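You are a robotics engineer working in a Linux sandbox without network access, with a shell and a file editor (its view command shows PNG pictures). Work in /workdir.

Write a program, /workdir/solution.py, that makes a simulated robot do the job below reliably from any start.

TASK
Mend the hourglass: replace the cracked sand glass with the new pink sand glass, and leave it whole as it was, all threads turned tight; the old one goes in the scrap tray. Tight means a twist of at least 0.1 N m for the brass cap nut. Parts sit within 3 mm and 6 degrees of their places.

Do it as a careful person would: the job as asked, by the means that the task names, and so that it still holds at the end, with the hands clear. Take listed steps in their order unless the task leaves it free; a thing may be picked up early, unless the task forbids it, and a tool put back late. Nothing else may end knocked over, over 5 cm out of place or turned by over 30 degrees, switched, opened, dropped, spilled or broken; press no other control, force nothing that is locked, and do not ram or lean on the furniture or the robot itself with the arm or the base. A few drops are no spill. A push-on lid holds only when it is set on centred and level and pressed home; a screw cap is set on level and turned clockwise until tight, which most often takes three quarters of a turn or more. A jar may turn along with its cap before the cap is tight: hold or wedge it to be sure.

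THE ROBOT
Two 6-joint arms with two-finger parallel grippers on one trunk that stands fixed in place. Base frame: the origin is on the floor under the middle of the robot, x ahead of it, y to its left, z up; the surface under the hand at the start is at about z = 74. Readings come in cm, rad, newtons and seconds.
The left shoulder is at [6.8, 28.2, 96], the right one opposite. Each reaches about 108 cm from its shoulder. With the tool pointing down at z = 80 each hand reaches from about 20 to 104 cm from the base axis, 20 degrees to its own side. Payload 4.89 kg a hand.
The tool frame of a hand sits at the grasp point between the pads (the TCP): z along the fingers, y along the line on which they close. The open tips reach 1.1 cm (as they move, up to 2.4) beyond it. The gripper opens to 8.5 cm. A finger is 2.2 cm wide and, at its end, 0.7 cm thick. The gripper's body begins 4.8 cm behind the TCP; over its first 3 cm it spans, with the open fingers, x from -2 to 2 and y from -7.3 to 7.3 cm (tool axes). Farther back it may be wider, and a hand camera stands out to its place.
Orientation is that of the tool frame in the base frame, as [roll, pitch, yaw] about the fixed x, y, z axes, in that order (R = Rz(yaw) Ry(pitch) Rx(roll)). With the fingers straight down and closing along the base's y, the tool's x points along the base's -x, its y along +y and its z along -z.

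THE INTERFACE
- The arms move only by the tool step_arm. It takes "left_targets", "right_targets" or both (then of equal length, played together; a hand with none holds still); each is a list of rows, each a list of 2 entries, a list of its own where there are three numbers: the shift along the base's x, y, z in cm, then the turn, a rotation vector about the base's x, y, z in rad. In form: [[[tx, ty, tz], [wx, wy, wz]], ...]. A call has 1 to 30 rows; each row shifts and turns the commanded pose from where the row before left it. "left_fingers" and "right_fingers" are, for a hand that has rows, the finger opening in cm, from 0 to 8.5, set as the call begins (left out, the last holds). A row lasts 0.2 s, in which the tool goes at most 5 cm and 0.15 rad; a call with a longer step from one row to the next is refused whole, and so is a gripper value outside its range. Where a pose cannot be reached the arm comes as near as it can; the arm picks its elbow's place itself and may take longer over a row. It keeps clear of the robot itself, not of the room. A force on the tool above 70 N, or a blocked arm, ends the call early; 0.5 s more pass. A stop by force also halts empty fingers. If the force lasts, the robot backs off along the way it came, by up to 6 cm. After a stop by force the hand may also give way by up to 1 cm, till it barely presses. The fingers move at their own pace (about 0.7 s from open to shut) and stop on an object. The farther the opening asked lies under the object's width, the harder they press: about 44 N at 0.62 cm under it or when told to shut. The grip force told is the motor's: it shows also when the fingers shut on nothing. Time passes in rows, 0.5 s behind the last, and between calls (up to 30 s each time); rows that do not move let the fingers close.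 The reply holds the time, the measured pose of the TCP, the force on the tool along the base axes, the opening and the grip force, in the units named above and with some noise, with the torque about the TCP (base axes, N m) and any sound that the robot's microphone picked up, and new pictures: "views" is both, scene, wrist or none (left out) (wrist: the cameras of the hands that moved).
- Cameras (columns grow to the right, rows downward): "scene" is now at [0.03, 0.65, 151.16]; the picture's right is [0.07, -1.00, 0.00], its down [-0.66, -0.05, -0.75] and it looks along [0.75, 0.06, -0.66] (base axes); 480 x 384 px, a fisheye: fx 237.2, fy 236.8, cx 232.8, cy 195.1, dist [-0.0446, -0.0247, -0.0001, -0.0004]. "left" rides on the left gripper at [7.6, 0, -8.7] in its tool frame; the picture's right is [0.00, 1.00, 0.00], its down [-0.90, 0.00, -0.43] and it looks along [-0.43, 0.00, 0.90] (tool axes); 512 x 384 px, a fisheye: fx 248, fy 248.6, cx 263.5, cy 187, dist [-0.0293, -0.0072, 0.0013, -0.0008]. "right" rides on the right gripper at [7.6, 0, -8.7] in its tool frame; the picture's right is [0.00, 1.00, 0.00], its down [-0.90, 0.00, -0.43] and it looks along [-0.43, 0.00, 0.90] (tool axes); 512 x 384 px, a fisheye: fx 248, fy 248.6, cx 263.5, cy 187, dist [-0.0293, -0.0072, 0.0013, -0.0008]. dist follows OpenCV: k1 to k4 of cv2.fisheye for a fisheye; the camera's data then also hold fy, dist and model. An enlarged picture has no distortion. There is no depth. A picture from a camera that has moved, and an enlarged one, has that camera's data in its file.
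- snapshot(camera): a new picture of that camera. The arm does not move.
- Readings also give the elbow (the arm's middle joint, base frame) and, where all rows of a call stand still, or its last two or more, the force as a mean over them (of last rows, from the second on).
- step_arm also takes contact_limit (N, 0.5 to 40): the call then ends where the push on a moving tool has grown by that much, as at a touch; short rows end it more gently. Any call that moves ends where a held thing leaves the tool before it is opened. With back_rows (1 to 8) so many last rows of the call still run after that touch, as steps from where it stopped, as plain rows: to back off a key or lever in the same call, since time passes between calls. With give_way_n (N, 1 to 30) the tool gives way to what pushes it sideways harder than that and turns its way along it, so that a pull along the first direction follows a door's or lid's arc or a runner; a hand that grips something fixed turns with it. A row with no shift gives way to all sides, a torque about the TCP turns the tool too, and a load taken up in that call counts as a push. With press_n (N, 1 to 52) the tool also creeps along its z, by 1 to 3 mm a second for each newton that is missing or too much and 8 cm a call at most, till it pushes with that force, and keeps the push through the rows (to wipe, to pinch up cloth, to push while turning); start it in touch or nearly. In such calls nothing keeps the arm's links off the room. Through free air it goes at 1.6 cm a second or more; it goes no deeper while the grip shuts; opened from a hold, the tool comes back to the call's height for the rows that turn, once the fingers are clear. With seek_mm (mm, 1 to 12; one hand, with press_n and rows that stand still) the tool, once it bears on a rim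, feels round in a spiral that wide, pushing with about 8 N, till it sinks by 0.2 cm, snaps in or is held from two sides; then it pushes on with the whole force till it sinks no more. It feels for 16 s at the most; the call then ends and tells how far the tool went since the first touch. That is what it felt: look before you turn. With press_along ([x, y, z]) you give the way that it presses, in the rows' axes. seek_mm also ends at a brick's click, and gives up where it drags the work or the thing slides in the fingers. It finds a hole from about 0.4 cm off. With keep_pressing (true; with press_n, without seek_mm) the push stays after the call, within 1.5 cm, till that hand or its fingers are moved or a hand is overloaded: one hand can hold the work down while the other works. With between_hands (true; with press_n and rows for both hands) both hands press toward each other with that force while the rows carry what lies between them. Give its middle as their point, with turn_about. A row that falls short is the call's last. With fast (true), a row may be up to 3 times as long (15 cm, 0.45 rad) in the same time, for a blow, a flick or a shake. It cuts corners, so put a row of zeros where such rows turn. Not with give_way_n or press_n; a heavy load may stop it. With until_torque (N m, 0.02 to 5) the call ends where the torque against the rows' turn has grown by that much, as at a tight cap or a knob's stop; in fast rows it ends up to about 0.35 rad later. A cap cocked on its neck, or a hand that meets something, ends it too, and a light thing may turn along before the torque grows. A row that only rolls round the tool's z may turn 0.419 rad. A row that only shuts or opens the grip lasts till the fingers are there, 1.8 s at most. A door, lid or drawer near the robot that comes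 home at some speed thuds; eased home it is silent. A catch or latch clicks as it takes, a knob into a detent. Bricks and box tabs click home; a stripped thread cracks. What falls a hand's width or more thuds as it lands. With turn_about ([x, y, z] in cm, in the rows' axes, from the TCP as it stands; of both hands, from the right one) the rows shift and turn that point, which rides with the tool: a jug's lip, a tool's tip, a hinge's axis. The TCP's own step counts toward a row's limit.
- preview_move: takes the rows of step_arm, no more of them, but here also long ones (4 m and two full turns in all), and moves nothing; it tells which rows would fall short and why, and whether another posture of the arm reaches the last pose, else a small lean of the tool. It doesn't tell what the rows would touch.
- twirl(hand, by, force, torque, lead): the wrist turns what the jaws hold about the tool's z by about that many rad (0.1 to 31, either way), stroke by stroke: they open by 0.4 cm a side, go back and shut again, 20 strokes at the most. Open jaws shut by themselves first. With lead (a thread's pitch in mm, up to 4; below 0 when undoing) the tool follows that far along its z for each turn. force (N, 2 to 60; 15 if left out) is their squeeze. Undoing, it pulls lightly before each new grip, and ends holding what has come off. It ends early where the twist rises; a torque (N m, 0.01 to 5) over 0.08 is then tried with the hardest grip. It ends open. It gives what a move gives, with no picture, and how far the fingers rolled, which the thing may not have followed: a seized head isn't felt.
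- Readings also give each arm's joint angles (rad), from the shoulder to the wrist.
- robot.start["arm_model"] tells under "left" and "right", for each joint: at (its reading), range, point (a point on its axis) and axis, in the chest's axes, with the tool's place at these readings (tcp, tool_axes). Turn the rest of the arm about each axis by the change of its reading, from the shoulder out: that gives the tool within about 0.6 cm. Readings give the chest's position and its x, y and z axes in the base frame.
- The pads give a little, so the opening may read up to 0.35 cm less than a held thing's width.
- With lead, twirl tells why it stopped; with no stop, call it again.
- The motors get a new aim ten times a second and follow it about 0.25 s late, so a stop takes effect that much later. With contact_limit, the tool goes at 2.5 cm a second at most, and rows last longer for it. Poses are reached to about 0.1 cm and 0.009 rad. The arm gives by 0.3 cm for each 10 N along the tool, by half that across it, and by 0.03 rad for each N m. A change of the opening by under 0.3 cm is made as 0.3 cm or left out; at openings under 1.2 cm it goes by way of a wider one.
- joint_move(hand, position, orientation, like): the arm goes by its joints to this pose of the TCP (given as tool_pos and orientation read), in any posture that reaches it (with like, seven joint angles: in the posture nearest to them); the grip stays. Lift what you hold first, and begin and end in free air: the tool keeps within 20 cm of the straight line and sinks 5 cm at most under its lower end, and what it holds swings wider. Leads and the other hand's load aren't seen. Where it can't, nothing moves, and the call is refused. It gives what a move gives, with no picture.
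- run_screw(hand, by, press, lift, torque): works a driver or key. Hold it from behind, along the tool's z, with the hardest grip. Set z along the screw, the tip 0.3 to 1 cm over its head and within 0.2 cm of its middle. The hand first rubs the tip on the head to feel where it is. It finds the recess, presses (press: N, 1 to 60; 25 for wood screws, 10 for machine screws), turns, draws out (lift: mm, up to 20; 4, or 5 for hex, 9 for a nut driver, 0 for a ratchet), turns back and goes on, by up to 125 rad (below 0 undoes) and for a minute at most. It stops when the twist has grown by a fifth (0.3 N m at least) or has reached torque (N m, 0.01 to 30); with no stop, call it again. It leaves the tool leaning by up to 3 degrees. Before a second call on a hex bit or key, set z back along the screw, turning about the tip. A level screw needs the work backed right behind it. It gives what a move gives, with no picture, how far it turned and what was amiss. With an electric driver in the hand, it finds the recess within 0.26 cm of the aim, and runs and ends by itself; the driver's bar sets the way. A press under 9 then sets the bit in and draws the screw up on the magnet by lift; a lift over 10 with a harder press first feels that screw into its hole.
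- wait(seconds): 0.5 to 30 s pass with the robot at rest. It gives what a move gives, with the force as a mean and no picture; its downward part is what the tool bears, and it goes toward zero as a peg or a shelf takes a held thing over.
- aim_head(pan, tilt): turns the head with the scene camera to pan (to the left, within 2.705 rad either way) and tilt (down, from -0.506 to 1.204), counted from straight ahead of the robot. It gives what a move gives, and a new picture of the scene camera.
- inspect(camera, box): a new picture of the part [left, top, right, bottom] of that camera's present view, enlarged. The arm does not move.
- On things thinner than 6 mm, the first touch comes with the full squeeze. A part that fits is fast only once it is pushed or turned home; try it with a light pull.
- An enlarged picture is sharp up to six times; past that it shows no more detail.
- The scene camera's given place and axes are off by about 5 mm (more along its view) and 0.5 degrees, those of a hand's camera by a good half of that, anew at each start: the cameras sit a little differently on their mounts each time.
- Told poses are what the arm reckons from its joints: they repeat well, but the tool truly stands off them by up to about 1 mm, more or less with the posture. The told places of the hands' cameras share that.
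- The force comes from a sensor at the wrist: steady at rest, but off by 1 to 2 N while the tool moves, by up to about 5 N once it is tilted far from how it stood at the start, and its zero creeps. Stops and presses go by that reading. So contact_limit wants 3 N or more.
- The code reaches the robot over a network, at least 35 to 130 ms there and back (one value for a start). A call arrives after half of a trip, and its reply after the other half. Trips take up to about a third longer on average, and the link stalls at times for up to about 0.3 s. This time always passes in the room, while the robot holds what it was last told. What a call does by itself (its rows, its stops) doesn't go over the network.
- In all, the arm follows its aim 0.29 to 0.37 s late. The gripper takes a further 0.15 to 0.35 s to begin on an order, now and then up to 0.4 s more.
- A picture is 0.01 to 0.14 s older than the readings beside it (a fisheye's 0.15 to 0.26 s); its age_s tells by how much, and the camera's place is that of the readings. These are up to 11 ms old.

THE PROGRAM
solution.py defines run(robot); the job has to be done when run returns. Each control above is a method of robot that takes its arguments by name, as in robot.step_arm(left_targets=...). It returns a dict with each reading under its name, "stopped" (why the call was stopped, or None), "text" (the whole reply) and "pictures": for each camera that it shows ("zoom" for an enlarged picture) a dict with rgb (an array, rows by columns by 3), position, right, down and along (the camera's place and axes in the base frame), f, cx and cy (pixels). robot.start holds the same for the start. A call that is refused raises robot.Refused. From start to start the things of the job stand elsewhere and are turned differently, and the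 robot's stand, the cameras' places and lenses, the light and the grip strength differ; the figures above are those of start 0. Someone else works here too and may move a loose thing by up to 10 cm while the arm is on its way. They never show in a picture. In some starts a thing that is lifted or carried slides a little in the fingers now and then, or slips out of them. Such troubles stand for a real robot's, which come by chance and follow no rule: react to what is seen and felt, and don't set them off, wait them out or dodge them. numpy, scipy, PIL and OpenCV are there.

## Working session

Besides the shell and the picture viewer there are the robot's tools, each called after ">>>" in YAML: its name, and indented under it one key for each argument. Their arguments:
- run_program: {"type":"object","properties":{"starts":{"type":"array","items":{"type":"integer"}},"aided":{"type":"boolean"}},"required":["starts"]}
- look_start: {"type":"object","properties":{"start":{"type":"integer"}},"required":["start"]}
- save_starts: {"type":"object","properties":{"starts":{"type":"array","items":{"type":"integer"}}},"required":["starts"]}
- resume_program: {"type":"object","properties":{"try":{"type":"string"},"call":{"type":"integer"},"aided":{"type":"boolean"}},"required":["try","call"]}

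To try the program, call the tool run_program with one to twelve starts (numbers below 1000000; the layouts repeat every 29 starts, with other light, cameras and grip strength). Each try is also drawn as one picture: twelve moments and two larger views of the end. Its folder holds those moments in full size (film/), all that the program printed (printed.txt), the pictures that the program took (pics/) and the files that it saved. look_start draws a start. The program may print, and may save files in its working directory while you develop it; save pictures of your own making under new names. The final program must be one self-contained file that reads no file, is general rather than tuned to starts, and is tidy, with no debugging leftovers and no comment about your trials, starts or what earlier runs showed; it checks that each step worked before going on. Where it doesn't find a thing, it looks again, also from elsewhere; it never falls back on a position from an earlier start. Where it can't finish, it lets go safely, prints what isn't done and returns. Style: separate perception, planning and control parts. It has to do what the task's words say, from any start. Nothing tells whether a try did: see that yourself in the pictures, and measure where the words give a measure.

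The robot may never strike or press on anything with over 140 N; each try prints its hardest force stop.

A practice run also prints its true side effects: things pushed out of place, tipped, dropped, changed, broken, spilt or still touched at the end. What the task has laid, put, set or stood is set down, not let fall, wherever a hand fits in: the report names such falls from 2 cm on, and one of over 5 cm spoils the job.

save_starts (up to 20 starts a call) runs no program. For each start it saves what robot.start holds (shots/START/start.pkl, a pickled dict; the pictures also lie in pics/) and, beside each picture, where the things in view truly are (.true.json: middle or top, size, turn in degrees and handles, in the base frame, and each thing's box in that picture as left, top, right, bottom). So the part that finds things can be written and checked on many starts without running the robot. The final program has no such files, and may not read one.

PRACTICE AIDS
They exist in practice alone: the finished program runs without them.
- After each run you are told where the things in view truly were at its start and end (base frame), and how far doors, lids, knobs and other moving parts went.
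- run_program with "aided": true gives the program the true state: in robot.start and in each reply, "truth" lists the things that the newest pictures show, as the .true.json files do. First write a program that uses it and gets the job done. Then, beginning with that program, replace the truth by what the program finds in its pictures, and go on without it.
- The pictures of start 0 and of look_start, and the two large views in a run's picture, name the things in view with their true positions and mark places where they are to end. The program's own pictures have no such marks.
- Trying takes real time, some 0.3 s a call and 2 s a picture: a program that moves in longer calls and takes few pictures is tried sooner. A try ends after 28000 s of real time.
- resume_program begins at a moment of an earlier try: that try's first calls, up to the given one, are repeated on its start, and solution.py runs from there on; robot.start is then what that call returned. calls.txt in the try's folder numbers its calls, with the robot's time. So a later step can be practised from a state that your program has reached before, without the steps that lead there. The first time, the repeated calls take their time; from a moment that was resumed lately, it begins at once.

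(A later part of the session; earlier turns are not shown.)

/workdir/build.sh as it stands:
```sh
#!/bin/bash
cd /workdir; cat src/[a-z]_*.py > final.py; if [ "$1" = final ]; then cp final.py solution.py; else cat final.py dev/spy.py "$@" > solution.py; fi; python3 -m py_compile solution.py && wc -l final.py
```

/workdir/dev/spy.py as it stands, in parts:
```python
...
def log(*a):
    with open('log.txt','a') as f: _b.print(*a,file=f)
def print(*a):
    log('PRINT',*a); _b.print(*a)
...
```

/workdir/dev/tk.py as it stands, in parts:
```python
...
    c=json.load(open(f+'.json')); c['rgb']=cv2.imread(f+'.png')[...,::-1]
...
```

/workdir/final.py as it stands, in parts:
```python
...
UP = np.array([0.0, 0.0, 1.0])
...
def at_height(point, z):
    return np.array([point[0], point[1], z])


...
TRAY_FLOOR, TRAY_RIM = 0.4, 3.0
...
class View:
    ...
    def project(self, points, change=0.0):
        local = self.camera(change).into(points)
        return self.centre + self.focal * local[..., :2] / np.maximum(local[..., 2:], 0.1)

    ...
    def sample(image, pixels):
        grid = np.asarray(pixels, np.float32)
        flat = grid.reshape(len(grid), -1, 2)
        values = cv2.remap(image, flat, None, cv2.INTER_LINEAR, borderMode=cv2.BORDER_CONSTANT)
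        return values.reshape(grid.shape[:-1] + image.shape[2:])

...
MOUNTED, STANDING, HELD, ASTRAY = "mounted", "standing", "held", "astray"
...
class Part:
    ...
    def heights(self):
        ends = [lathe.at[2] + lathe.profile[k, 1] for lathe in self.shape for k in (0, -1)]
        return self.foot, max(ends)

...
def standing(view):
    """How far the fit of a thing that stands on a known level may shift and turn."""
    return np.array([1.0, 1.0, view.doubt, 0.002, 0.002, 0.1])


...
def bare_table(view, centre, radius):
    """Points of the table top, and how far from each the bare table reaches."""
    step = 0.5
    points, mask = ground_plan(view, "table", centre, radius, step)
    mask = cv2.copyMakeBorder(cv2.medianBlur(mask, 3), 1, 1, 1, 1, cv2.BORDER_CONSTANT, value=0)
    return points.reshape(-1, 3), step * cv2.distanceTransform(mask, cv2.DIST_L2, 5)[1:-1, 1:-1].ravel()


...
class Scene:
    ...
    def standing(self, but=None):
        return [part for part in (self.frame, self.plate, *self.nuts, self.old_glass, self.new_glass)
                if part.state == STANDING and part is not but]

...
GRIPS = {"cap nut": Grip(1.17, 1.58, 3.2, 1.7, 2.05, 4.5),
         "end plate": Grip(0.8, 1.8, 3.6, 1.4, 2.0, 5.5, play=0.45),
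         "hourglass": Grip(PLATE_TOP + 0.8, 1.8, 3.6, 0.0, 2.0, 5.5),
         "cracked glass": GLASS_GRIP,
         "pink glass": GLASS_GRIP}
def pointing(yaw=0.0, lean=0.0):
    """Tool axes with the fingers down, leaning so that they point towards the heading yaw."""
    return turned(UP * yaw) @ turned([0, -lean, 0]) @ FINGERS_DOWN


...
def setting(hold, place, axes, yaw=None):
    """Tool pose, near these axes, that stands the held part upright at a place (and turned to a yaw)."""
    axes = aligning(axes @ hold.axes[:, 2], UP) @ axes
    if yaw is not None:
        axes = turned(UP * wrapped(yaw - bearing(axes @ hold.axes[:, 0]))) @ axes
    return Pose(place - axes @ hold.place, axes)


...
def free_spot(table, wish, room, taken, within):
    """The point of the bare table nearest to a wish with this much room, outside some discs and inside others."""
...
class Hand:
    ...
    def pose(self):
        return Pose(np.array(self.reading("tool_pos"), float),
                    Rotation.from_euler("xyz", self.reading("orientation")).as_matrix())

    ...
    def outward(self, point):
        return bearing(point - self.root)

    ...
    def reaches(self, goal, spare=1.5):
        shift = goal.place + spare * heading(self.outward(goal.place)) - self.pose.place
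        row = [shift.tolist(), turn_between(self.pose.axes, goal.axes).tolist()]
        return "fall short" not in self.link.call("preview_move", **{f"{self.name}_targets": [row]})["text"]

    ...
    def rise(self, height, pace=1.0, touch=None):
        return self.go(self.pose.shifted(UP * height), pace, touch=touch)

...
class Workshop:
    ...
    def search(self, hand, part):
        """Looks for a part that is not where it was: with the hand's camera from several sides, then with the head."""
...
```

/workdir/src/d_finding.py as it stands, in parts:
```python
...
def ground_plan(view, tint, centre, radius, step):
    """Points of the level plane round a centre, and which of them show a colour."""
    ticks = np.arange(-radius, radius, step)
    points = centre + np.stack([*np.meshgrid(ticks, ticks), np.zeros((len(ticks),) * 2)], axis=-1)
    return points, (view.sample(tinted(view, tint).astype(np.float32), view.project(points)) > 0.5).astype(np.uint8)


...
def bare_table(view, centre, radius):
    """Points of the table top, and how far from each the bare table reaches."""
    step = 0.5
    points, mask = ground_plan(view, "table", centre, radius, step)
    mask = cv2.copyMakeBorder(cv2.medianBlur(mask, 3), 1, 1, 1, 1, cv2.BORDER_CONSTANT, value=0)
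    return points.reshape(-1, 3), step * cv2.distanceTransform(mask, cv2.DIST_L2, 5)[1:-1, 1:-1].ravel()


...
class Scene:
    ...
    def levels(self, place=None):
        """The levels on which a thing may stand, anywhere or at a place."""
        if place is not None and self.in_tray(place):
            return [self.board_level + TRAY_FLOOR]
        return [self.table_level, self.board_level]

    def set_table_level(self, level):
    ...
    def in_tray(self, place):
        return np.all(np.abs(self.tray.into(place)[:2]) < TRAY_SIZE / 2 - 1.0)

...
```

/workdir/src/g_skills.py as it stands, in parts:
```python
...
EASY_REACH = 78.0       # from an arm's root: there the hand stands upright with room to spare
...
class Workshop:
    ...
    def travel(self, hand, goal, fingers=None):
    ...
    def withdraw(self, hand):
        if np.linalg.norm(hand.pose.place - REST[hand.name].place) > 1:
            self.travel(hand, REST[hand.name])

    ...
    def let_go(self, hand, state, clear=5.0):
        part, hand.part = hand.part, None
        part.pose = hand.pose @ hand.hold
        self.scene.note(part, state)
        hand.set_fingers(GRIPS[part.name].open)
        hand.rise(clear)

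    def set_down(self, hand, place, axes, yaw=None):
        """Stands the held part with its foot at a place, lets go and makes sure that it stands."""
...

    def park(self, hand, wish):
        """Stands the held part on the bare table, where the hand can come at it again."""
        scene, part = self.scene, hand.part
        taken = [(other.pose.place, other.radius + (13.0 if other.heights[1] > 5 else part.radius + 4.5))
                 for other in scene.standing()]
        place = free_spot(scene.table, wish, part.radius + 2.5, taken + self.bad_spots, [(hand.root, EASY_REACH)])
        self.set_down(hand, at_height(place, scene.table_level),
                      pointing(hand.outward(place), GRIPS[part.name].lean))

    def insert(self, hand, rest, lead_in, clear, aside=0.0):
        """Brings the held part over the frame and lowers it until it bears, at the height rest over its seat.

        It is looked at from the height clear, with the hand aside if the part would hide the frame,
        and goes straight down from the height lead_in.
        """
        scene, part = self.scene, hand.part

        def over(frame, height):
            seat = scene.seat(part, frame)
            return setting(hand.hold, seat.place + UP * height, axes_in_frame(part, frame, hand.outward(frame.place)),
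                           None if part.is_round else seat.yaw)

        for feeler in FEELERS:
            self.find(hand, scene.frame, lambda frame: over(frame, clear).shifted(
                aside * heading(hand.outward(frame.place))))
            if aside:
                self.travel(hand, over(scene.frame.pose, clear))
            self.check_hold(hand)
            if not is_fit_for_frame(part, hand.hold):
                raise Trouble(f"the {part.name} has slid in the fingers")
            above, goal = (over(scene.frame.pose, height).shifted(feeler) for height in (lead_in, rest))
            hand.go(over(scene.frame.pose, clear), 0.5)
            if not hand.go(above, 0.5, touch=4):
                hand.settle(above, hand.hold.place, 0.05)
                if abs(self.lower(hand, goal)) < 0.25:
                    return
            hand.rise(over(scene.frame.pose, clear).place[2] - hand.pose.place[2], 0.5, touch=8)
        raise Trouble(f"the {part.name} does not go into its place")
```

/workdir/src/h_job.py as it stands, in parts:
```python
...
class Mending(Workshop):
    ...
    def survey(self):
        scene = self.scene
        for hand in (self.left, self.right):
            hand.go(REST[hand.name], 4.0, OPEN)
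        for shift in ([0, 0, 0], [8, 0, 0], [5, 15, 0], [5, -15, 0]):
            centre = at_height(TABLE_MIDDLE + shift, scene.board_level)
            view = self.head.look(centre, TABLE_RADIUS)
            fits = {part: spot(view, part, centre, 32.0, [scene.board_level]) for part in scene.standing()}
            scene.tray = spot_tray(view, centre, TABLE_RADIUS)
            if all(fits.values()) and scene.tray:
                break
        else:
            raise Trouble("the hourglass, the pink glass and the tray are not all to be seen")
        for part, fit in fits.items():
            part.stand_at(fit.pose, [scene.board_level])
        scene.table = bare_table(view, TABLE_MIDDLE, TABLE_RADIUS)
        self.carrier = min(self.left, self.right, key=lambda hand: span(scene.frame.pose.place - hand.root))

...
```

```bash
cd /workdir && grep "choose_work\|TB" runs/018_start7/log.txt | head -5 | cut -c1-200;  n=$(grep -n "TB set_down" runs/018_start7/log.txt | head -1 | cut -d: -f1); sed -n "$((n-32)),+33p" runs/018_start7/log.txt | grep -v "ZOOM\|FIT base" | sed 's/  */ /g' | cut -c1-210 | tail -75
```

```text
[7] choose_work_place.travel.go l t=22.2 p=[63.07, -0.61, 83.4] tilt=[-2.  0.] q6=0.454 F=[-0.3, 0.3, 0.3] Mz=0.01 w=1.51 g=0.0  
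[8] choose_work_place.travel.go l t=24.9 p=[63.02, -0.54, 78.43] tilt=[7. 0.] q6=0.445 F=[0.5, -0.1, 0.8] Mz=0.01 w=1.51 g=0.0  
[9] choose_work_place.go l t=28.8 p=[62.99, -0.56, 76.33] tilt=[-4.  0.] q6=0.452 F=[0.1, 0.5, 1.1] Mz=0.01 w=1.51 g=0.0 STOP stopped in row 17 (left hand): the force on the tool changed by as much as
[10] choose_work_place.rise.go l t=30.3 p=[63.0, -0.53, 79.32] tilt=[-2.  0.] q6=0.452 F=[-0.6, 0.2, -0.7] Mz=-0.02 w=1.51 g=0.1  
TB set_down < park < take_nut_off < st
[134] take_nut_off.unscrew.wind l t=243.0 p=[67.89, -0.63, 96.34] tilt=[ 5. -4.] q6=0.005 F=[-0.2, 0.5, -0.4] Mz=0.0 w=2.09 g=8.5 
 T frame [63.3, -0.6, 82.5] -91.0 0 | pink [87.2, 12.7, 81.2] -89.0 0 | plate [63.3, -0.6, 90.0] -91.0 0 | nut [67.8, -0.6, 94.0] -169.0 1 | cracked [63.3, -0.6, 82.3] -91.0 0 | tray [84.9, -20.4, 75.1] -89.0 N
 FIT nut [67.78 -0.68 93.59] yaw -160.0 tilt 0.5 d=[-0.16 -0.08 0.05] s=0.65 err= w=2.09 nut:0.65
 FIT nut [67.78 -0.68 93.59] yaw -160.0 tilt 0.5 d=[-0.16 -0.08 0.05] s=0.65 err= w=2.09 nut:0.65
 HOLD cap nut shift [ 0.12 -0.12 -0.07] turn [ 0.18 -0.15 -0.38] at [ 0.11 -0.07 1.56]
[137] travel.cross.go l t=247.6 p=[52.63, 21.51, 95.82] tilt=[0. 6.] q6=-0.267 F=[0.1, 0.1, 0.1] Mz=0.0 w=2.09 g=8.8 
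[138] set_down.travel.go l t=253.4 p=[52.65, 21.51, 82.81] tilt=[0. 6.] q6=-0.258 F=[0.1, 0.5, 0.0] Mz=0.01 w=2.09 g=8.2 
[139] set_down.travel.go l t=256.1 p=[52.6, 21.52, 77.86] tilt=[-1. 7.] q6=-0.267 F=[-0.2, 0.0, -0.2] Mz=0.02 w=2.09 g=8.7 
 T frame [63.3, -0.6, 82.5] -91.0 0 | pink [87.2, 12.7, 81.2] -89.0 0 | plate [63.3, -0.6, 90.0] -91.0 0 | nut [52.5, 21.6, 75.5] -169.0 0 | cracked [63.3, -0.6, 82.3] -91.0 0 | tray [84.9, -20.4, 75.1] -89.0 N
 FIT nut [52.49 21.48 75.09] yaw -159.5 tilt 0.3 d=[ 0.02 -0.03 -0.05] s=0.71 err= w=2.09 nut:0.71
 FIT nut [52.49 21.48 75.09] yaw -159.5 tilt 0.3 d=[ 0.02 -0.03 -0.05] s=0.70 err= w=2.09 nut:0.70
 HOLD cap nut shift [-0. -0. 0.01] turn [-0.06 -0.15 0.03] at [ 0.11 -0.08 1.56]
[142] park.set_down.go l t=258.1 p=[52.69, 21.52, 77.49] tilt=[-11. -3.] q6=-0.272 F=[-0.5, 0.1, 0.3] Mz=0.02 w=2.09 g=8.8 
[143] set_down.lower.go l t=259.2 p=[52.71, 21.48, 77.37] tilt=[-9. -4.] q6=-0.272 F=[-0.4, 0.2, 0.8] Mz=0.02 w=2.09 g=8.5 STOP stopped in row 3 (left hand): the force on the tool changed by as much as was aske
[144] travel.cross.go l t=260.1 p=[52.59, 21.5, 77.89] tilt=[-0. 6.] q6=-0.267 F=[-0.2, -0.2, -0.5] Mz=-0.01 w=2.09 g=8.6 
 T frame [63.3, -0.6, 82.5] -91.0 0 | pink [87.2, 12.7, 81.2] -89.0 0 | plate [63.3, -0.6, 90.0] -91.0 0 | nut [52.5, 21.6, 75.5] -169.0 0 | cracked [63.3, -0.6, 82.3] -91.0 0 | tray [84.9, -20.4, 75.1] -89.0 N
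 FIT nut [52.47 21.47 75.09] yaw -159.5 tilt 0.3 d=[ 0. -0.01 -0.07] s=0.70 err= w=2.09 nut:0.70
 FIT nut [52.47 21.47 75.08] yaw -159.5 tilt 0.3 d=[ 0.01 -0.02 -0.07] s=0.70 err= w=2.09 nut:0.70
 HOLD cap nut shift [-0. -0. 0.] turn [-0. 0.01 -0.03] at [ 0.11 -0.08 1.57]
[147] park.set_down.go l t=262.1 p=[52.58, 21.53, 77.44] tilt=[-1. 6.] q6=-0.258 F=[-0.1, 0.5, -0.2] Mz=0.0 w=2.09 g=8.7 
[148] set_down.lower.go l t=263.3 p=[52.62, 21.52, 77.38] tilt=[-1. 6.] q6=-0.258 F=[0.4, 0.5, 0.4] Mz=0.01 w=2.09 g=8.5 STOP stopped in row 3 (left hand): the force on the tool changed by as much as was asked;
[149] travel.cross.go l t=264.1 p=[52.7, 21.52, 77.89] tilt=[-8. 6.] q6=-0.267 F=[-0.3, -0.3, -1.1] Mz=-0.01 w=2.09 g=8.8 
 T frame [63.3, -0.6, 82.5] -91.0 0 | pink [87.2, 12.7, 81.2] -89.0 0 | plate [63.3, -0.6, 90.0] -91.0 0 | nut [52.6, 21.6, 75.5] -169.0 1 | cracked [63.3, -0.6, 82.3] -91.0 0 | tray [84.9, -20.4, 75.1] -89.0 N
 FIT nut [52.54 21.46 75.13] yaw -159.5 tilt 0.4 d=[-0.02 -0.04 -0.03] s=0.70 err= w=2.09 nut:0.70
 FIT nut [52.54 21.46 75.13] yaw -159.5 tilt 0.4 d=[-0.02 -0.04 -0.03] s=0.69 err= w=2.09 nut:0.69
 HOLD cap nut shift [ 0. -0. -0.] turn [0.04 0.1 0.02] at [ 0.11 -0.08 1.57]
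[152] park.set_down.go l t=266.1 p=[52.52, 21.53, 77.44] tilt=[-1. -3.] q6=-0.272 F=[-0.4, 0.4, -0.5] Mz=0.0 w=2.09 g=8.8 
[153] set_down.lower.go l t=267.2 p=[52.56, 21.54, 77.38] tilt=[-1. -3.] q6=-0.272 F=[-0.3, 0.5, 1.0] Mz=0.01 w=2.09 g=8.4 STOP stopped in row 3 (left hand): the force on the tool changed by as much as was aske
TB set_down < park < take_nut_off < st
PRINT Trouble in 'take nut 1 off': the cap nut found no footing.
```

```bash
cd /workdir && tail -qn1 runs/018_start*/log.txt; for r in 1 2; do grep -c ZOOM runs/018_start$r/log.txt; grep "STEP" runs/018_start$r/log.txt | tr '\n' ';'; echo; done; ls -la --time-style=full-iso runs/018_start*/film.png; grep "FIT base" runs/018_start7/log.txt | sed -n 20,45p | cut -c1-170
```

```text
END 1430.2 173.736858721
END 1338.3 137.655638489
END 907.3 130.377890243
END 463.4 58.434426067
134
== STEP find the things 0;== STEP choose a place to work 3.4;== STEP bring the hourglass near 29.6;== STEP check the left camera 100.6;== STEP take nut 1 off 117.5;== STEP take nut 2 off 266.0;== STEP take nut 3 off 403.6;== STEP take the end plate off 562.3;== STEP put the cracked glass in the tray 601.2;== STEP put the pink glass in 704.8;== STEP put the end plate on 762.5;== STEP screw nut 1 tight 809.5;== STEP screw nut 2 tight 984.2;== STEP screw nut 3 tight 1193.2;== STEP put the hourglass back 1381.0;== STEP clear the hands 1425.4;
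134
== STEP find the things 0;== STEP choose a place to work 3.5;== STEP bring the hourglass near 29.7;== STEP check the left camera 123.0;== STEP take nut 1 off 145.8;== STEP take nut 2 off 288.0;== STEP take nut 3 off 433.7;== STEP take the end plate off 575.3;== STEP put the cracked glass in the tray 613.9;== STEP put the pink glass in 709.7;== STEP put the end plate on 763.2;== STEP screw nut 1 tight 806.2;== STEP screw nut 2 tight 964.0;== STEP screw nut 3 tight 1138.2;== STEP put the hourglass back 1295.8;== STEP clear the hands 1333.7;
-rw-r--r-- 1 agent agent 1316371 1970-01-01 00:00:00.000000000 +0000 runs/018_start1/film.png
-rw-r--r-- 1 agent agent 1362785 1970-01-01 00:00:00.000000000 +0000 runs/018_start2/film.png
-rw-r--r-- 1 agent agent 1358726 1970-01-01 00:00:00.000000000 +0000 runs/018_start6/film.png
-rw-r--r-- 1 agent agent 1347838 1970-01-01 00:00:00.000000000 +0000 runs/018_start7/film.png
   FIT base [81.58 -0.57 75.43] yaw 1.0 tilt 0.1 d=[ 0.02 -0.04 -0.03] s=0.59 err= w=2.09 base:0.60 knob:0.42 nut1:0.50 nut2:0.62 plate:0.78 post2:0.11
   FIT base [81.58 -0.57 75.43] yaw 1.0 tilt 0.1 d=[ 0.02 -0.04 -0.03] s=0.59 err= w=2.09 base:0.60 knob:0.42 nut1:0.50 nut2:0.62 plate:0.78 post2:0.10
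   FIT base [63.04 -0.51 75.46] yaw 1.1 tilt 0.1 d=[ 0.08 -0.01 -0.  ] s=0.57 err= w=2.09 base:0.83 knob:0.40 nut1:0.54 nut2:0.55 plate:0.72 post2:0.13
   FIT base [63.04 -0.51 75.46] yaw 1.1 tilt 0.1 d=[ 0.08 -0.01  0.  ] s=0.57 err= w=2.09 base:0.82 knob:0.40 nut1:0.54 nut2:0.55 plate:0.72 post2:0.13
   FIT base [63.02 -0.49 73.9 ] yaw 1.1 tilt 0.0 d=[-0.02 -0.03 -0.01] s=0.60 err= w=3.6 base:0.63 knob:0.57 nut0:0.49 nut1:0.57 nut2:0.58 plate:0.78
   FIT base [62.84 -0.43 74.41] yaw 1.3 tilt 0.1 d=[-0.19  0.05  0.5 ] s=0.56 err= w=8.47 base:0.51 knob:0.47 nut0:0.55 nut1:0.51 nut2:0.55 plate:0.75 post1:0.23
   FIT base [62.84 -0.66 74.41] yaw 1.3 tilt 0.1 d=[ 0.    0.04 -0.2 ] s=0.61 err= w=8.47 base:0.54 knob:0.46 nut0:0.56 nut1:0.56 nut2:0.66 plate:0.80
   FIT base [62.84 -0.66 74.41] yaw 1.3 tilt 0.1 d=[ 0.    0.39 -0.2 ] s=0.61 err= w=8.47 base:0.54 knob:0.46 nut0:0.56 nut1:0.56 nut2:0.66 plate:0.80
   FIT base [62.84 -0.66 74.41] yaw 1.3 tilt 0.1 d=[ 0.36  0.13 -0.2 ] s=0.61 err= w=8.47 base:0.54 knob:0.46 nut0:0.56 nut1:0.56 nut2:0.66 plate:0.80
   FIT base [62.99 -0.51 74.4 ] yaw 1.3 tilt 0.1 d=[-0.1  -0.07 -0.21] s=0.59 err= w=8.47 base:0.56 knob:0.37 nut0:0.56 nut1:0.58 nut2:0.57 plate:0.79 post0:0.41
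   FIT base [62.99 -0.51 74.4 ] yaw 1.3 tilt 0.1 d=[ 0.24 -0.07 -0.21] s=0.59 err= w=8.47 base:0.56 knob:0.38 nut0:0.55 nut1:0.58 nut2:0.57 plate:0.79 post0:0.41
   FIT base [62.99 -0.51 74.4 ] yaw 1.3 tilt 0.1 d=[-0.01  0.26 -0.21] s=0.58 err= w=8.47 base:0.55 knob:0.37 nut0:0.55 nut1:0.58 nut2:0.57 plate:0.79 post0:0.41
   FIT base [62.79 -0.49 74.45] yaw 1.3 tilt 0.1 d=[ 0.04 -0.06 -0.16] s=0.61 err= w=8.47 base:0.50 knob:0.58 nut0:0.57 nut1:0.60 nut2:0.55 plate:0.77 post1:0.44
   FIT base [62.79 -0.49 74.45] yaw 1.3 tilt 0.1 d=[ 0.39  0.03 -0.16] s=0.61 err= w=8.47 base:0.50 knob:0.58 nut0:0.57 nut1:0.59 nut2:0.55 plate:0.77 post1:0.44
   FIT base [62.79 -0.5  74.45] yaw 1.3 tilt 0.1 d=[-0.04  0.29 -0.16] s=0.61 err= w=8.47 base:0.50 knob:0.58 nut0:0.57 nut1:0.59 nut2:0.55 plate:0.77 post1:0.45
   FIT base [62.76 -0.5  74.43] yaw 1.3 tilt 0.1 d=[ 0.11 -0.07 -0.18] s=0.60 err= w=8.47 base:0.27 knob:0.54 nut0:0.63 nut1:0.71 nut2:0.56 plate:0.75 post1:0.24 post2:0.
   FIT base [62.77 -0.5  74.42] yaw 1.3 tilt 0.1 d=[-0.16  0.21 -0.19] s=0.60 err= w=8.47 base:0.28 knob:0.54 nut0:0.63 nut1:0.70 nut2:0.56 plate:0.75 post1:0.24 post2:0.
   FIT base [62.76 -0.5  74.43] yaw 1.3 tilt 0.1 d=[ 0.48 -0.07 -0.18] s=0.60 err= w=8.47 base:0.28 knob:0.54 nut0:0.63 nut1:0.71 nut2:0.56 plate:0.75 post1:0.24 post2:0.
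   FIT base [62.88 -0.56 74.61] yaw 1.2 tilt 0.0 d=[ 0.01 -0.   -0.  ] s=0.58 err=[-0.1289, 0.1576, -0.1287, -0.0012, 0.0048, 0.0028] w=8.47 base:0.63 knob:0.44 nut0:0.57
   FIT base [62.88 -0.56 74.61] yaw 1.2 tilt 0.0 d=[ 0. -0. -0.] s=0.58 err=[-0.134, 0.1552, -0.1291, -0.0013, 0.0051, 0.0035] w=8.47 base:0.62 knob:0.44 nut0:0.58 nut1:0
   FIT base [62.87 -0.53 74.6 ] yaw 1.2 tilt 0.0 d=[-0.    0.03 -0.01] s=0.62 err= w=3.19 knob:0.47 nut0:0.62 nut1:0.63 nut2:0.55 plate:0.80
```

View /workdir/runs/018_start1/film.png

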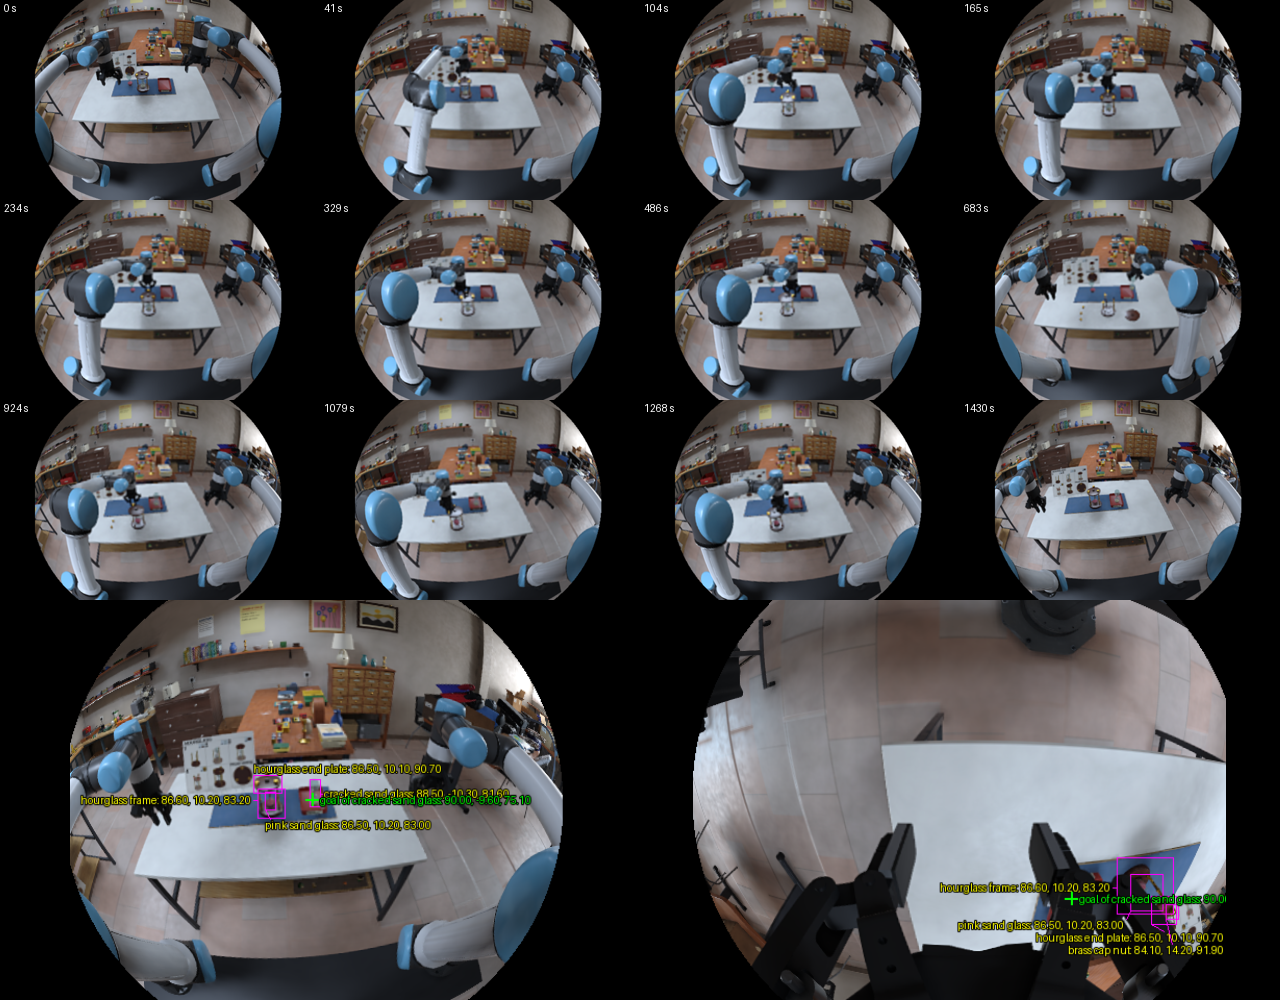

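```bash
cd /workdir && python3 - <<'E'
p='src/d_finding.py'; s=open(p).read()
s=s.replace('''    """Points of the table top, and how far from each the bare table reaches."""
    step = 0.5
    points, mask = ground_plan(view, "table", centre, radius, step)
    mask = cv2.copyMakeBorder(cv2.medianBlur(mask, 3), 1, 1, 1, 1, cv2.BORDER_CONSTANT, value=0)
    return points.reshape(-1, 3), step * cv2.distanceTransform(mask, cv2.DIST_L2, 5)[1:-1, 1:-1].ravel()
''','''    """Points on the level of the table, and how far inside (below zero: outside) its bare top each is."""
    step = 0.5
    points, mask = ground_plan(view, "table", centre, radius, step)
    mask = cv2.morphologyEx(cv2.medianBlur(mask, 3), cv2.MORPH_OPEN, np.ones((9, 9), np.uint8))
    mask[[0, -1]] = mask[:, [0, -1]] = 0
    inside, outside = (cv2.distanceTransform(side, cv2.DIST_L2, 5) for side in (mask, 1 - mask))
    return points.reshape(-1, 3), step * (inside - outside).ravel()
''')
s=s.replace('''        if place is not None and self.in_tray(place):
            return [self.board_level + TRAY_FLOOR]
        return [self.table_level, self.board_level]
''','''        if place is None:
            return [self.table_level, self.board_level]
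        if self.in_tray(place):
            return [self.board_level + TRAY_FLOOR]
        points, bare = self.table
        inside = bare[np.argmin(np.linalg.norm(points - place, axis=1))]
        return [self.table_level] * int(inside > -2.0) + [self.board_level] * int(inside < 2.0)
''')
open(p,'w').write(s)
E
cat dev/tk.py; ls runs/018_start7/pics | head; ls runs/018_start7/pics | wc -l
```

```text
import json,glob,sys,time,re
for _f in sorted(glob.glob('/workdir/src/[a-d]_*.py')): exec(open(_f).read())
np.set_printoptions(precision=3,suppress=True,linewidth=200)
MOUNT=Pose(np.array([7.6,0,-8.7]),np.array([[0,1,0],[-0.9026,0,-0.4305],[-0.4305,0,0.9026]]).T)
def load(f,err=np.zeros(6),opening=8.5,hand=True,doubt=0.04):
    c=json.load(open(f+'.json')); c['rgb']=cv2.imread(f+'.png')[...,::-1]
    return View(c,err,doubt,camera_pose(c)@MOUNT.inverse() if hand else None,opening)
def draw(v,bodies,k=2):
    im=cv2.resize(v.rgb[...,::-1].astype('u1'),None,fx=k,fy=k,interpolation=cv2.INTER_CUBIC)
    for s,p in bodies:
        t=Trace(v,s,p)
        for u in t.pixels: cv2.circle(im,tuple(int(x) for x in np.round(((u+.5)*k-.5)*8)),6,(0,255,0),-1,shift=3)
    return im
def sup(f): return ' '.join(f'{k}:{v:.2f}' for k,v in sorted(f.support.items()))
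def desc(f): return f'{f.pose.place} yaw {np.degrees(f.pose.yaw):.2f} tilt {np.degrees(f.pose.tilt):.2f} score {f.score:.2f}'
000_left.json
000_left.png
000_right.json
000_right.png
000_scene.json
000_scene.png
003_scene.json
003_scene.png
005_zoom.json
005_zoom.png
144
```

```bash
cd /workdir && cat > tmp/bt.py <<'E'
exec(open('/workdir/dev/tk.py').read())
ims=[]
for r in sorted(glob.glob('/workdir/runs/01[48]_start*')):
    f=sorted(glob.glob(r+'/pics/*_zoom.png'))[0][:-4]
    v=load(f,hand=False,doubt=0.8)
    pts,b=bare_table(v,np.array([76,0,74.]),42.)
    n=int(np.sqrt(len(b))); P=pts.reshape(n,n,3); B=b.reshape(n,n)
    rgb=v.sample(v.rgb,v.project(P))[...,::-1].astype('u1').copy()
    rgb[np.abs(B-2)<0.3]=(0,255,0); rgb[np.abs(B+2)<0.3]=(0,0,255)
    ims.append(cv2.resize(rgb,None,fx=1.6,fy=1.6))
while len(ims)%5: ims.append(0*ims[0])
cv2.imwrite('/workdir/tmp/bt.png',np.vstack([np.hstack(ims[i:i+5]) for i in range(0,len(ims),5)]))
E
python3 tmp/bt.py
```

```text
(no output)
```

View /workdir/tmp/bt.png

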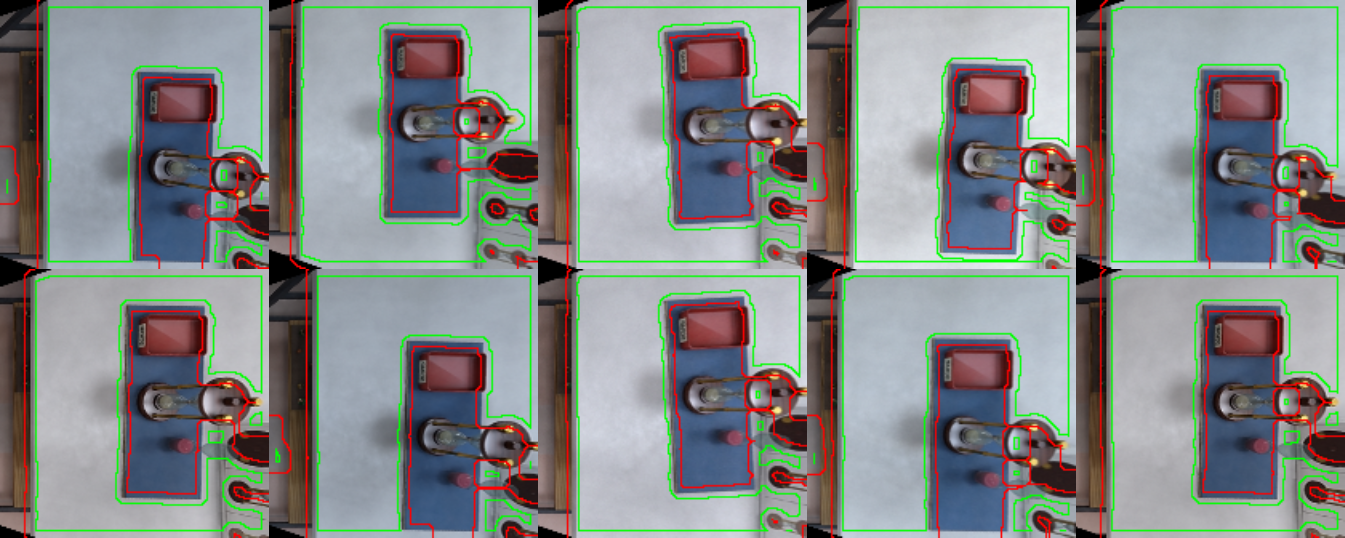

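```bash
cd /workdir && python3 - <<'E'
p='src/g_skills.py'; s=open(p).read()
old=s[s.index('    def park(self, hand, wish):'):s.index('    def insert(self')]
new='''    def parking(self, hand, wish):
        """A place on the bare table where the hand can come at its part again, and the tool axes for it."""
        scene, part = self.scene, hand.part
        taken = [(other.pose.place, other.radius + (13.0 if other.heights[1] > 5 else part.radius + 4.5))
                 for other in scene.standing()]
        place = free_spot(scene.table, wish, part.radius + 2.5, taken + self.bad_spots, [(hand.root, EASY_REACH)])
        return at_height(place, scene.table_level), pointing(hand.outward(place), GRIPS[part.name].lean)

    def park(self, hand, wish):
        self.set_down(hand, *self.parking(hand, wish))

'''
s=s.replace(old,new)
open(p,'w').write(s)
p='src/h_job.py'; s=open(p).read()
s=s.replace('''        for hand in (self.left, self.right):
            if hand.part:
                self.park(hand, hand.pose.place)
            self.withdraw(hand)
''','''        """Withdraws both hands. Whatever one still holds is first lowered onto the table, by feel alone."""
        for hand in sorted((self.left, self.right), key=lambda hand: hand.part is None):
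            if hand.part:
                place, axes = self.parking(hand, hand.pose.place)
                self.travel(hand, setting(hand.hold, place + UP * (3.0 - hand.part.foot), axes))
                hand.rise(-5.0, 0.15, touch=5)
                self.let_go(hand, STANDING)
            self.withdraw(hand)
''')
open(p,'w').write(s)
E
./build.sh; for r in 1 2 6; do echo == $r; grep -c search runs/018_start$r/log.txt; grep HOLD runs/018_start$r/log.txt | sed 's/  */ /g' | cut -c7-100 | awk '{printf "%s\n", $0}' | head -50; done | cut -c1-110 | head -80
```

```text
1603 final.py
== 1
0
hourglass shift [-0.01 0.05 0.05] turn [-0.08 0.16 0.07] at [ 0.03 -0. 1.83]
hourglass shift [-0. 0.01 -0. ] turn [-0.03 -0.36 0.14] at [0.02 0.01 1.83]
cap nut shift [ 0.25 -0.02 0.03] turn [ 0.05 -0.78 -0.04] at [ 0.21 -0.02 1.66]
cap nut shift [ 0.01 -0. -0.01] turn [-0.04 -0.01 0.1 ] at [ 0.22 -0.02 1.65]
cap nut shift [ 0.15 0. -0.03] turn [-0.33 -0.41 -0.01] at [0.21 0.01 1.61]
cap nut shift [ 0. -0. -0.] turn [ 0.08 -0.2 -0.01] at [0.21 0. 1.61]
cap nut shift [0.26 0.05 0. ] turn [-0.09 -0.33 -0.46] at [ 0.22 -0.01 1.61]
cap nut shift [-0.01 0. 0.02] turn [-0.01 -0.04 0.04] at [ 0.21 -0. 1.63]
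end plate shift [-0.04 0.01 0.09] turn [ 0.56 0.33 -0.32] at [-0.04 0.01 1.9 ]
end plate shift [-0.01 -0.01 -0.06] turn [-0.62 0.28 0.08] at [-0.05 -0. 1.84]
cracked glass shift [-0.09 -0.1 -0.01] turn [ 0.04 -0.02 0.1 ] at [-0.03 -0.09 1.4 ]
cracked glass shift [-0.02 -0.01 0.01] turn [0.01 0.2 0.08] at [-0.06 -0.1 1.41]
pink glass shift [-0.06 0.03 0.08] turn [0.2 0.05 0.01] at [ 0.11 -0. 1.53]
pink glass shift [ 0.01 0.01 -0.01] turn [ 0.01 -0.11 0.04] at [0.12 0. 1.52]
end plate shift [0.01 0.01 0.04] turn [-0.11 0.41 -0.14] at [ 0.03 -0.01 1.76]
end plate shift [-0.01 0.01 0.05] turn [ 0.64 -0.09 -0.01] at [0.03 0.01 1.81]
cap nut shift [-0.06 0.02 0.04] turn [-0.23 -0.02 0.06] at [-0.1 -0. 1.64]
cap nut shift [ 0.03 -0. -0.05] turn [ 0.02 -0.16 -0.02] at [-0.07 -0. 1.59]
cap nut shift [-0.05 0.03 0.06] turn [-0.04 -0.1 0.01] at [-0.09 -0. 1.65]
cap nut shift [ 0.04 0. -0.07] turn [-0.14 -0.15 0. ] at [-0.05 -0. 1.58]
cap nut shift [-0.04 -0.03 0.07] turn [-0.15 -0.02 0.04] at [-0.04 -0. 1.69]
cap nut shift [ 0.05 0. -0.1 ] turn [-0.07 -0.21 -0. ] at [0.01 0. 1.59]
hourglass shift [0. 0.06 0.07] turn [ 0. -0.09 0.09] at [-0.06 0.06 1.78]
hourglass shift [-0. -0.01 0.03] turn [0.08 0.39 0.11] at [-0.06 0.05 1.82]
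== 2
0
hourglass shift [0.01 0.01 0.02] turn [0.02 0.25 0.06] at [0.01 0.03 1.79]
hourglass shift [-0. 0. -0.01] turn [ 0.09 -0.24 -0.09] at [0. 0.03 1.78]
cap nut shift [-0.1 0.1 0. ] turn [-0.01 -0.23 -0.14] at [-0.08 0.09 1.58]
cap nut shift [-0.02 0. 0.03] turn [-0.01 0.11 -0.07] at [-0.1 0.09 1.62]
cap nut shift [-0.09 0.19 0.02] turn [-0.14 0.03 -0.66] at [-0.09 0.09 1.72]
cap nut shift [-0. 0. -0.] turn [ 0.04 -0.03 -0.01] at [-0.09 0.09 1.72]
cap nut shift [-0.1 0.16 -0.01] turn [ 0.01 0.15 -0.12] at [-0.1 0.11 1.67]
cap nut shift [-0.02 0. 0.03] turn [-0.03 -0.04 -0.07] at [-0.12 0.11 1.7 ]
end plate shift [-0.1 0.04 0.06] turn [ 0.5 0.13 -0.22] at [-0.17 0.11 1.77]
end plate shift [-0.03 -0.01 0.04] turn [ 0.16 -0.21 0.19] at [-0.2 0.09 1.81]
cracked glass shift [ 0.03 -0. -0.01] turn [ 0.22 -0.17 -0.18] at [0.19 0.05 1.48]
cracked glass shift [-0.02 -0.01 0. ] turn [-0.03 0.22 -0.01] at [0.17 0.04 1.49]
pink glass shift [-0.1 0.08 0.02] turn [ 0.69 -0.01 -0.22] at [0.04 0.1 1.49]
pink glass shift [ 0.04 -0.02 -0.02] turn [-0.13 -0.27 0.03] at [0.08 0.08 1.47]
end plate shift [-0.14 0.1 0. ] turn [-0.46 0.4 -0.24] at [-0.13 0.09 1.7 ]
end plate shift [0.01 0.02 0.05] turn [ 1.04 -0.42 0.25] at [-0.13 0.11 1.76]
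cap nut shift [-0.09 0.13 0.04] turn [ 0.19 -0.1 -0.07] at [-0.11 0.11 1.62]
cap nut shift [-0.03 -0. -0. ] turn [-0.2 0.15 -0.01] at [-0.14 0.11 1.62]
cap nut shift [-0.07 0.1 0.01] turn [ 0.07 0. -0.04] at [-0.1 0.11 1.66]
cap nut shift [ 0.03 -0. -0.05] turn [-0.17 -0.14 -0.03] at [-0.07 0.11 1.62]
cap nut shift [-0.08 0.11 0.04] turn [-0.24 -0.12 -0.02] at [-0.11 0.1 1.54]
cap nut shift [-0. 0. -0.04] turn [ 0.26 -0.12 -0.04] at [-0.11 0.1 1.51]
hourglass shift [-0.01 -0.03 -0.03] turn [-0.02 -0.22 -0.04] at [ 0.01 -0.01 1.77]
hourglass shift [-0.02 0.01 0.01] turn [-0.49 -0.42 -0.11] at [-0.01 -0. 1.78]
== 6
0
hourglass shift [-0.01 0.03 -0.02] turn [ 0.08 -0.04 0.27] at [0.02 0.07 1.73]
hourglass shift [-0.01 0.01 0.01] turn [-0.08 -0.24 0.18] at [0. 0.08 1.74]
cap nut shift [ 0.22 0.05 -0.06] turn [-0.03 -0.02 0.28] at [0.19 0.08 1.58]
cap nut shift [ 0.01 0. -0.01] turn [-0.07 0.05 0.06] at [0.2 0.08 1.57]
cap nut shift [ 0.12 0.09 -0.06] turn [-0.2 -0.67 -0.49] at [0.17 0.07 1.54]
cap nut shift [-0.01 -0. 0.01] turn [ 0.14 -0.15 0.03] at [0.16 0.07 1.55]
cap nut shift [ 0.16 0.15 -0.02] turn [-0.13 -0.19 -0.45] at [0.17 0.09 1.62]
cap nut shift [ 0. 0. -0.] turn [-0.09 -0.23 0.02] at [0.17 0.09 1.61]
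end plate shift [0. 0.13 0.03] turn [ 0.18 0.23 -0.08] at [-0.03 0.09 1.83]
end plate shift [-0. -0.01 -0.02] turn [-0.56 0.11 -0.19] at [-0.03 0.08 1.81]
cracked glass shift [ 0.19 -0.01 -0.07] turn [-0.07 -0.18 0.07] at [ 0.31 -0.04 1.29]
cracked glass shift [-0.04 -0.01 0.02] turn [0.02 0.17 0.04] at [ 0.27 -0.05 1.31]
cracked glass shift [ 0.01 0. -0.01] turn [-0.02 0.31 0.04] at [ 0.28 -0.05 1.31]
cracked glass shift [-0. 0. 0.01] turn [0.03 0.05 0.03] at [ 0.28 -0.05 1.31]
cracked glass shift [ 0.07 -0. 0.06] turn [ 0.75 -0.17 -0.15] at [ 0.34 -0.05 1.37]
cracked glass shift [ 0.03 0. -0.02] turn [ 0.01 -0.14 -0.04] at [ 0.37 -0.04 1.35]
cracked glass shift [-0.01 -0. 0.01] turn [-0.01 0.23 -0.02] at [ 0.36 -0.05 1.36]
cracked glass shift [-0.01 -0. 0.01] turn [0.02 0.23 0.07] at [ 0.36 -0.05 1.36]
cracked glass shift [-0.02 0. 0.01] turn [0.02 0.17 0.04] at [ 0.34 -0.05 1.38]
cracked glass shift [ 0.03 0. -0.02] turn [ 0.02 -0.21 -0.02] at [ 0.37 -0.05 1.35]
cracked glass shift [ 0.02 0. -0.01] turn [ 0.01 -0.12 0.01] at [ 0.39 -0.04 1.34]
cracked glass shift [-0.01 -0. 0.01] turn [-0.02 0.04 0.03] at [ 0.38 -0.05 1.35]
cracked glass shift [-0.03 -0.01 0.02] turn [-0.01 0.11 0.07] at [ 0.35 -0.05 1.37]
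cracked glass shift [ 0.02 0. -0.01] turn [ 0.05 -0.09 0.02] at [ 0.37 -0.05 1.36]
cracked glass shift [-0. -0. 0.] turn [ 0.02 -0.03 0.08] at [ 0.36 -0.05 1.36]
cracked glass shift [ 0.02 0. -0.01] turn [ 0.02 -0.01 0.08] at [ 0.38 -0.05 1.35]
```

```bash
cd /workdir && cat > dev/tq.py <<'E'
import re,sys
for r in sys.argv[1:]:
    print('==',r); cur=[]
    for l in open(f'/workdir/runs/{r}/log.txt'):
        if 'tighten.swing' in l: cur.append(re.search(r'Mz=(\S+)',l).group(1)); g=re.search(r' g=(\S+)',l).group(1)
        elif cur and l.startswith('['): print('   g',g,' '.join(x.replace('0.','.') for x in cur)); cur=[]
        if 'put_nut_on.stroke' in l and 'STOP' in l: print('   stroke stop',re.search(r'q6=\S+',l).group(0),re.search(r'Mz=\S+',l).group(0))
        if l.startswith('== STEP screw'): print(l.strip())
        if 'NUTHEIGHT' in l: print('  ',l.strip()[:16])
E
python3 dev/tq.py 018_start1 018_start2
```

```text
== 018_start1
   NUTHEIGHT -0.015
   NUTHEIGHT -0.030
   NUTHEIGHT -0.022
== STEP screw nut 1 tight 809.5
   stroke stop q6=1.103 Mz=-0.05
   g 32.9 .02 .04 .05 .04 .07 .05 .09 .13 .14 .11 .16 .14 .1 .07 .07 .06 .08 .06 .05
   NUTHEIGHT 0.1466
== STEP screw nut 2 tight 984.2
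   stroke stop q6=1.271 Mz=-0.07
   g 32.5 .04 .06 .04 .07 .07 .07 .12 .14 .15
   NUTHEIGHT -0.028
== STEP screw nut 3 tight 1193.2
   stroke stop q6=0.834 Mz=-0.07
   g 32.9 .02 .03 .06 .06 .05 .06 .09 .12 .17 .16
   NUTHEIGHT -0.002
== 018_start2
   NUTHEIGHT -0.013
   NUTHEIGHT -0.022
   NUTHEIGHT -0.009
== STEP screw nut 1 tight 806.2
   stroke stop q6=1.276 Mz=-0.08
   g 38.9 .13 .14 .16 .18 .24
   NUTHEIGHT -0.004
== STEP screw nut 2 tight 964.0
   stroke stop q6=-1.098 Mz=0.04
   g 38.7 .03 .03 .02 .03 .02 .02 .03 .02 .02 .02 .02
   stroke stop q6=-0.291 Mz=-0.07
   g 38.9 .09 .11 .12 .14 .15 .18 .18
   NUTHEIGHT -0.013
== STEP screw nut 3 tight 1138.2
   stroke stop q6=1.234 Mz=-0.04
   g 38.5 .07 .07 .08 .08 .1 .13 .17 .16 .22
   NUTHEIGHT -0.021
```

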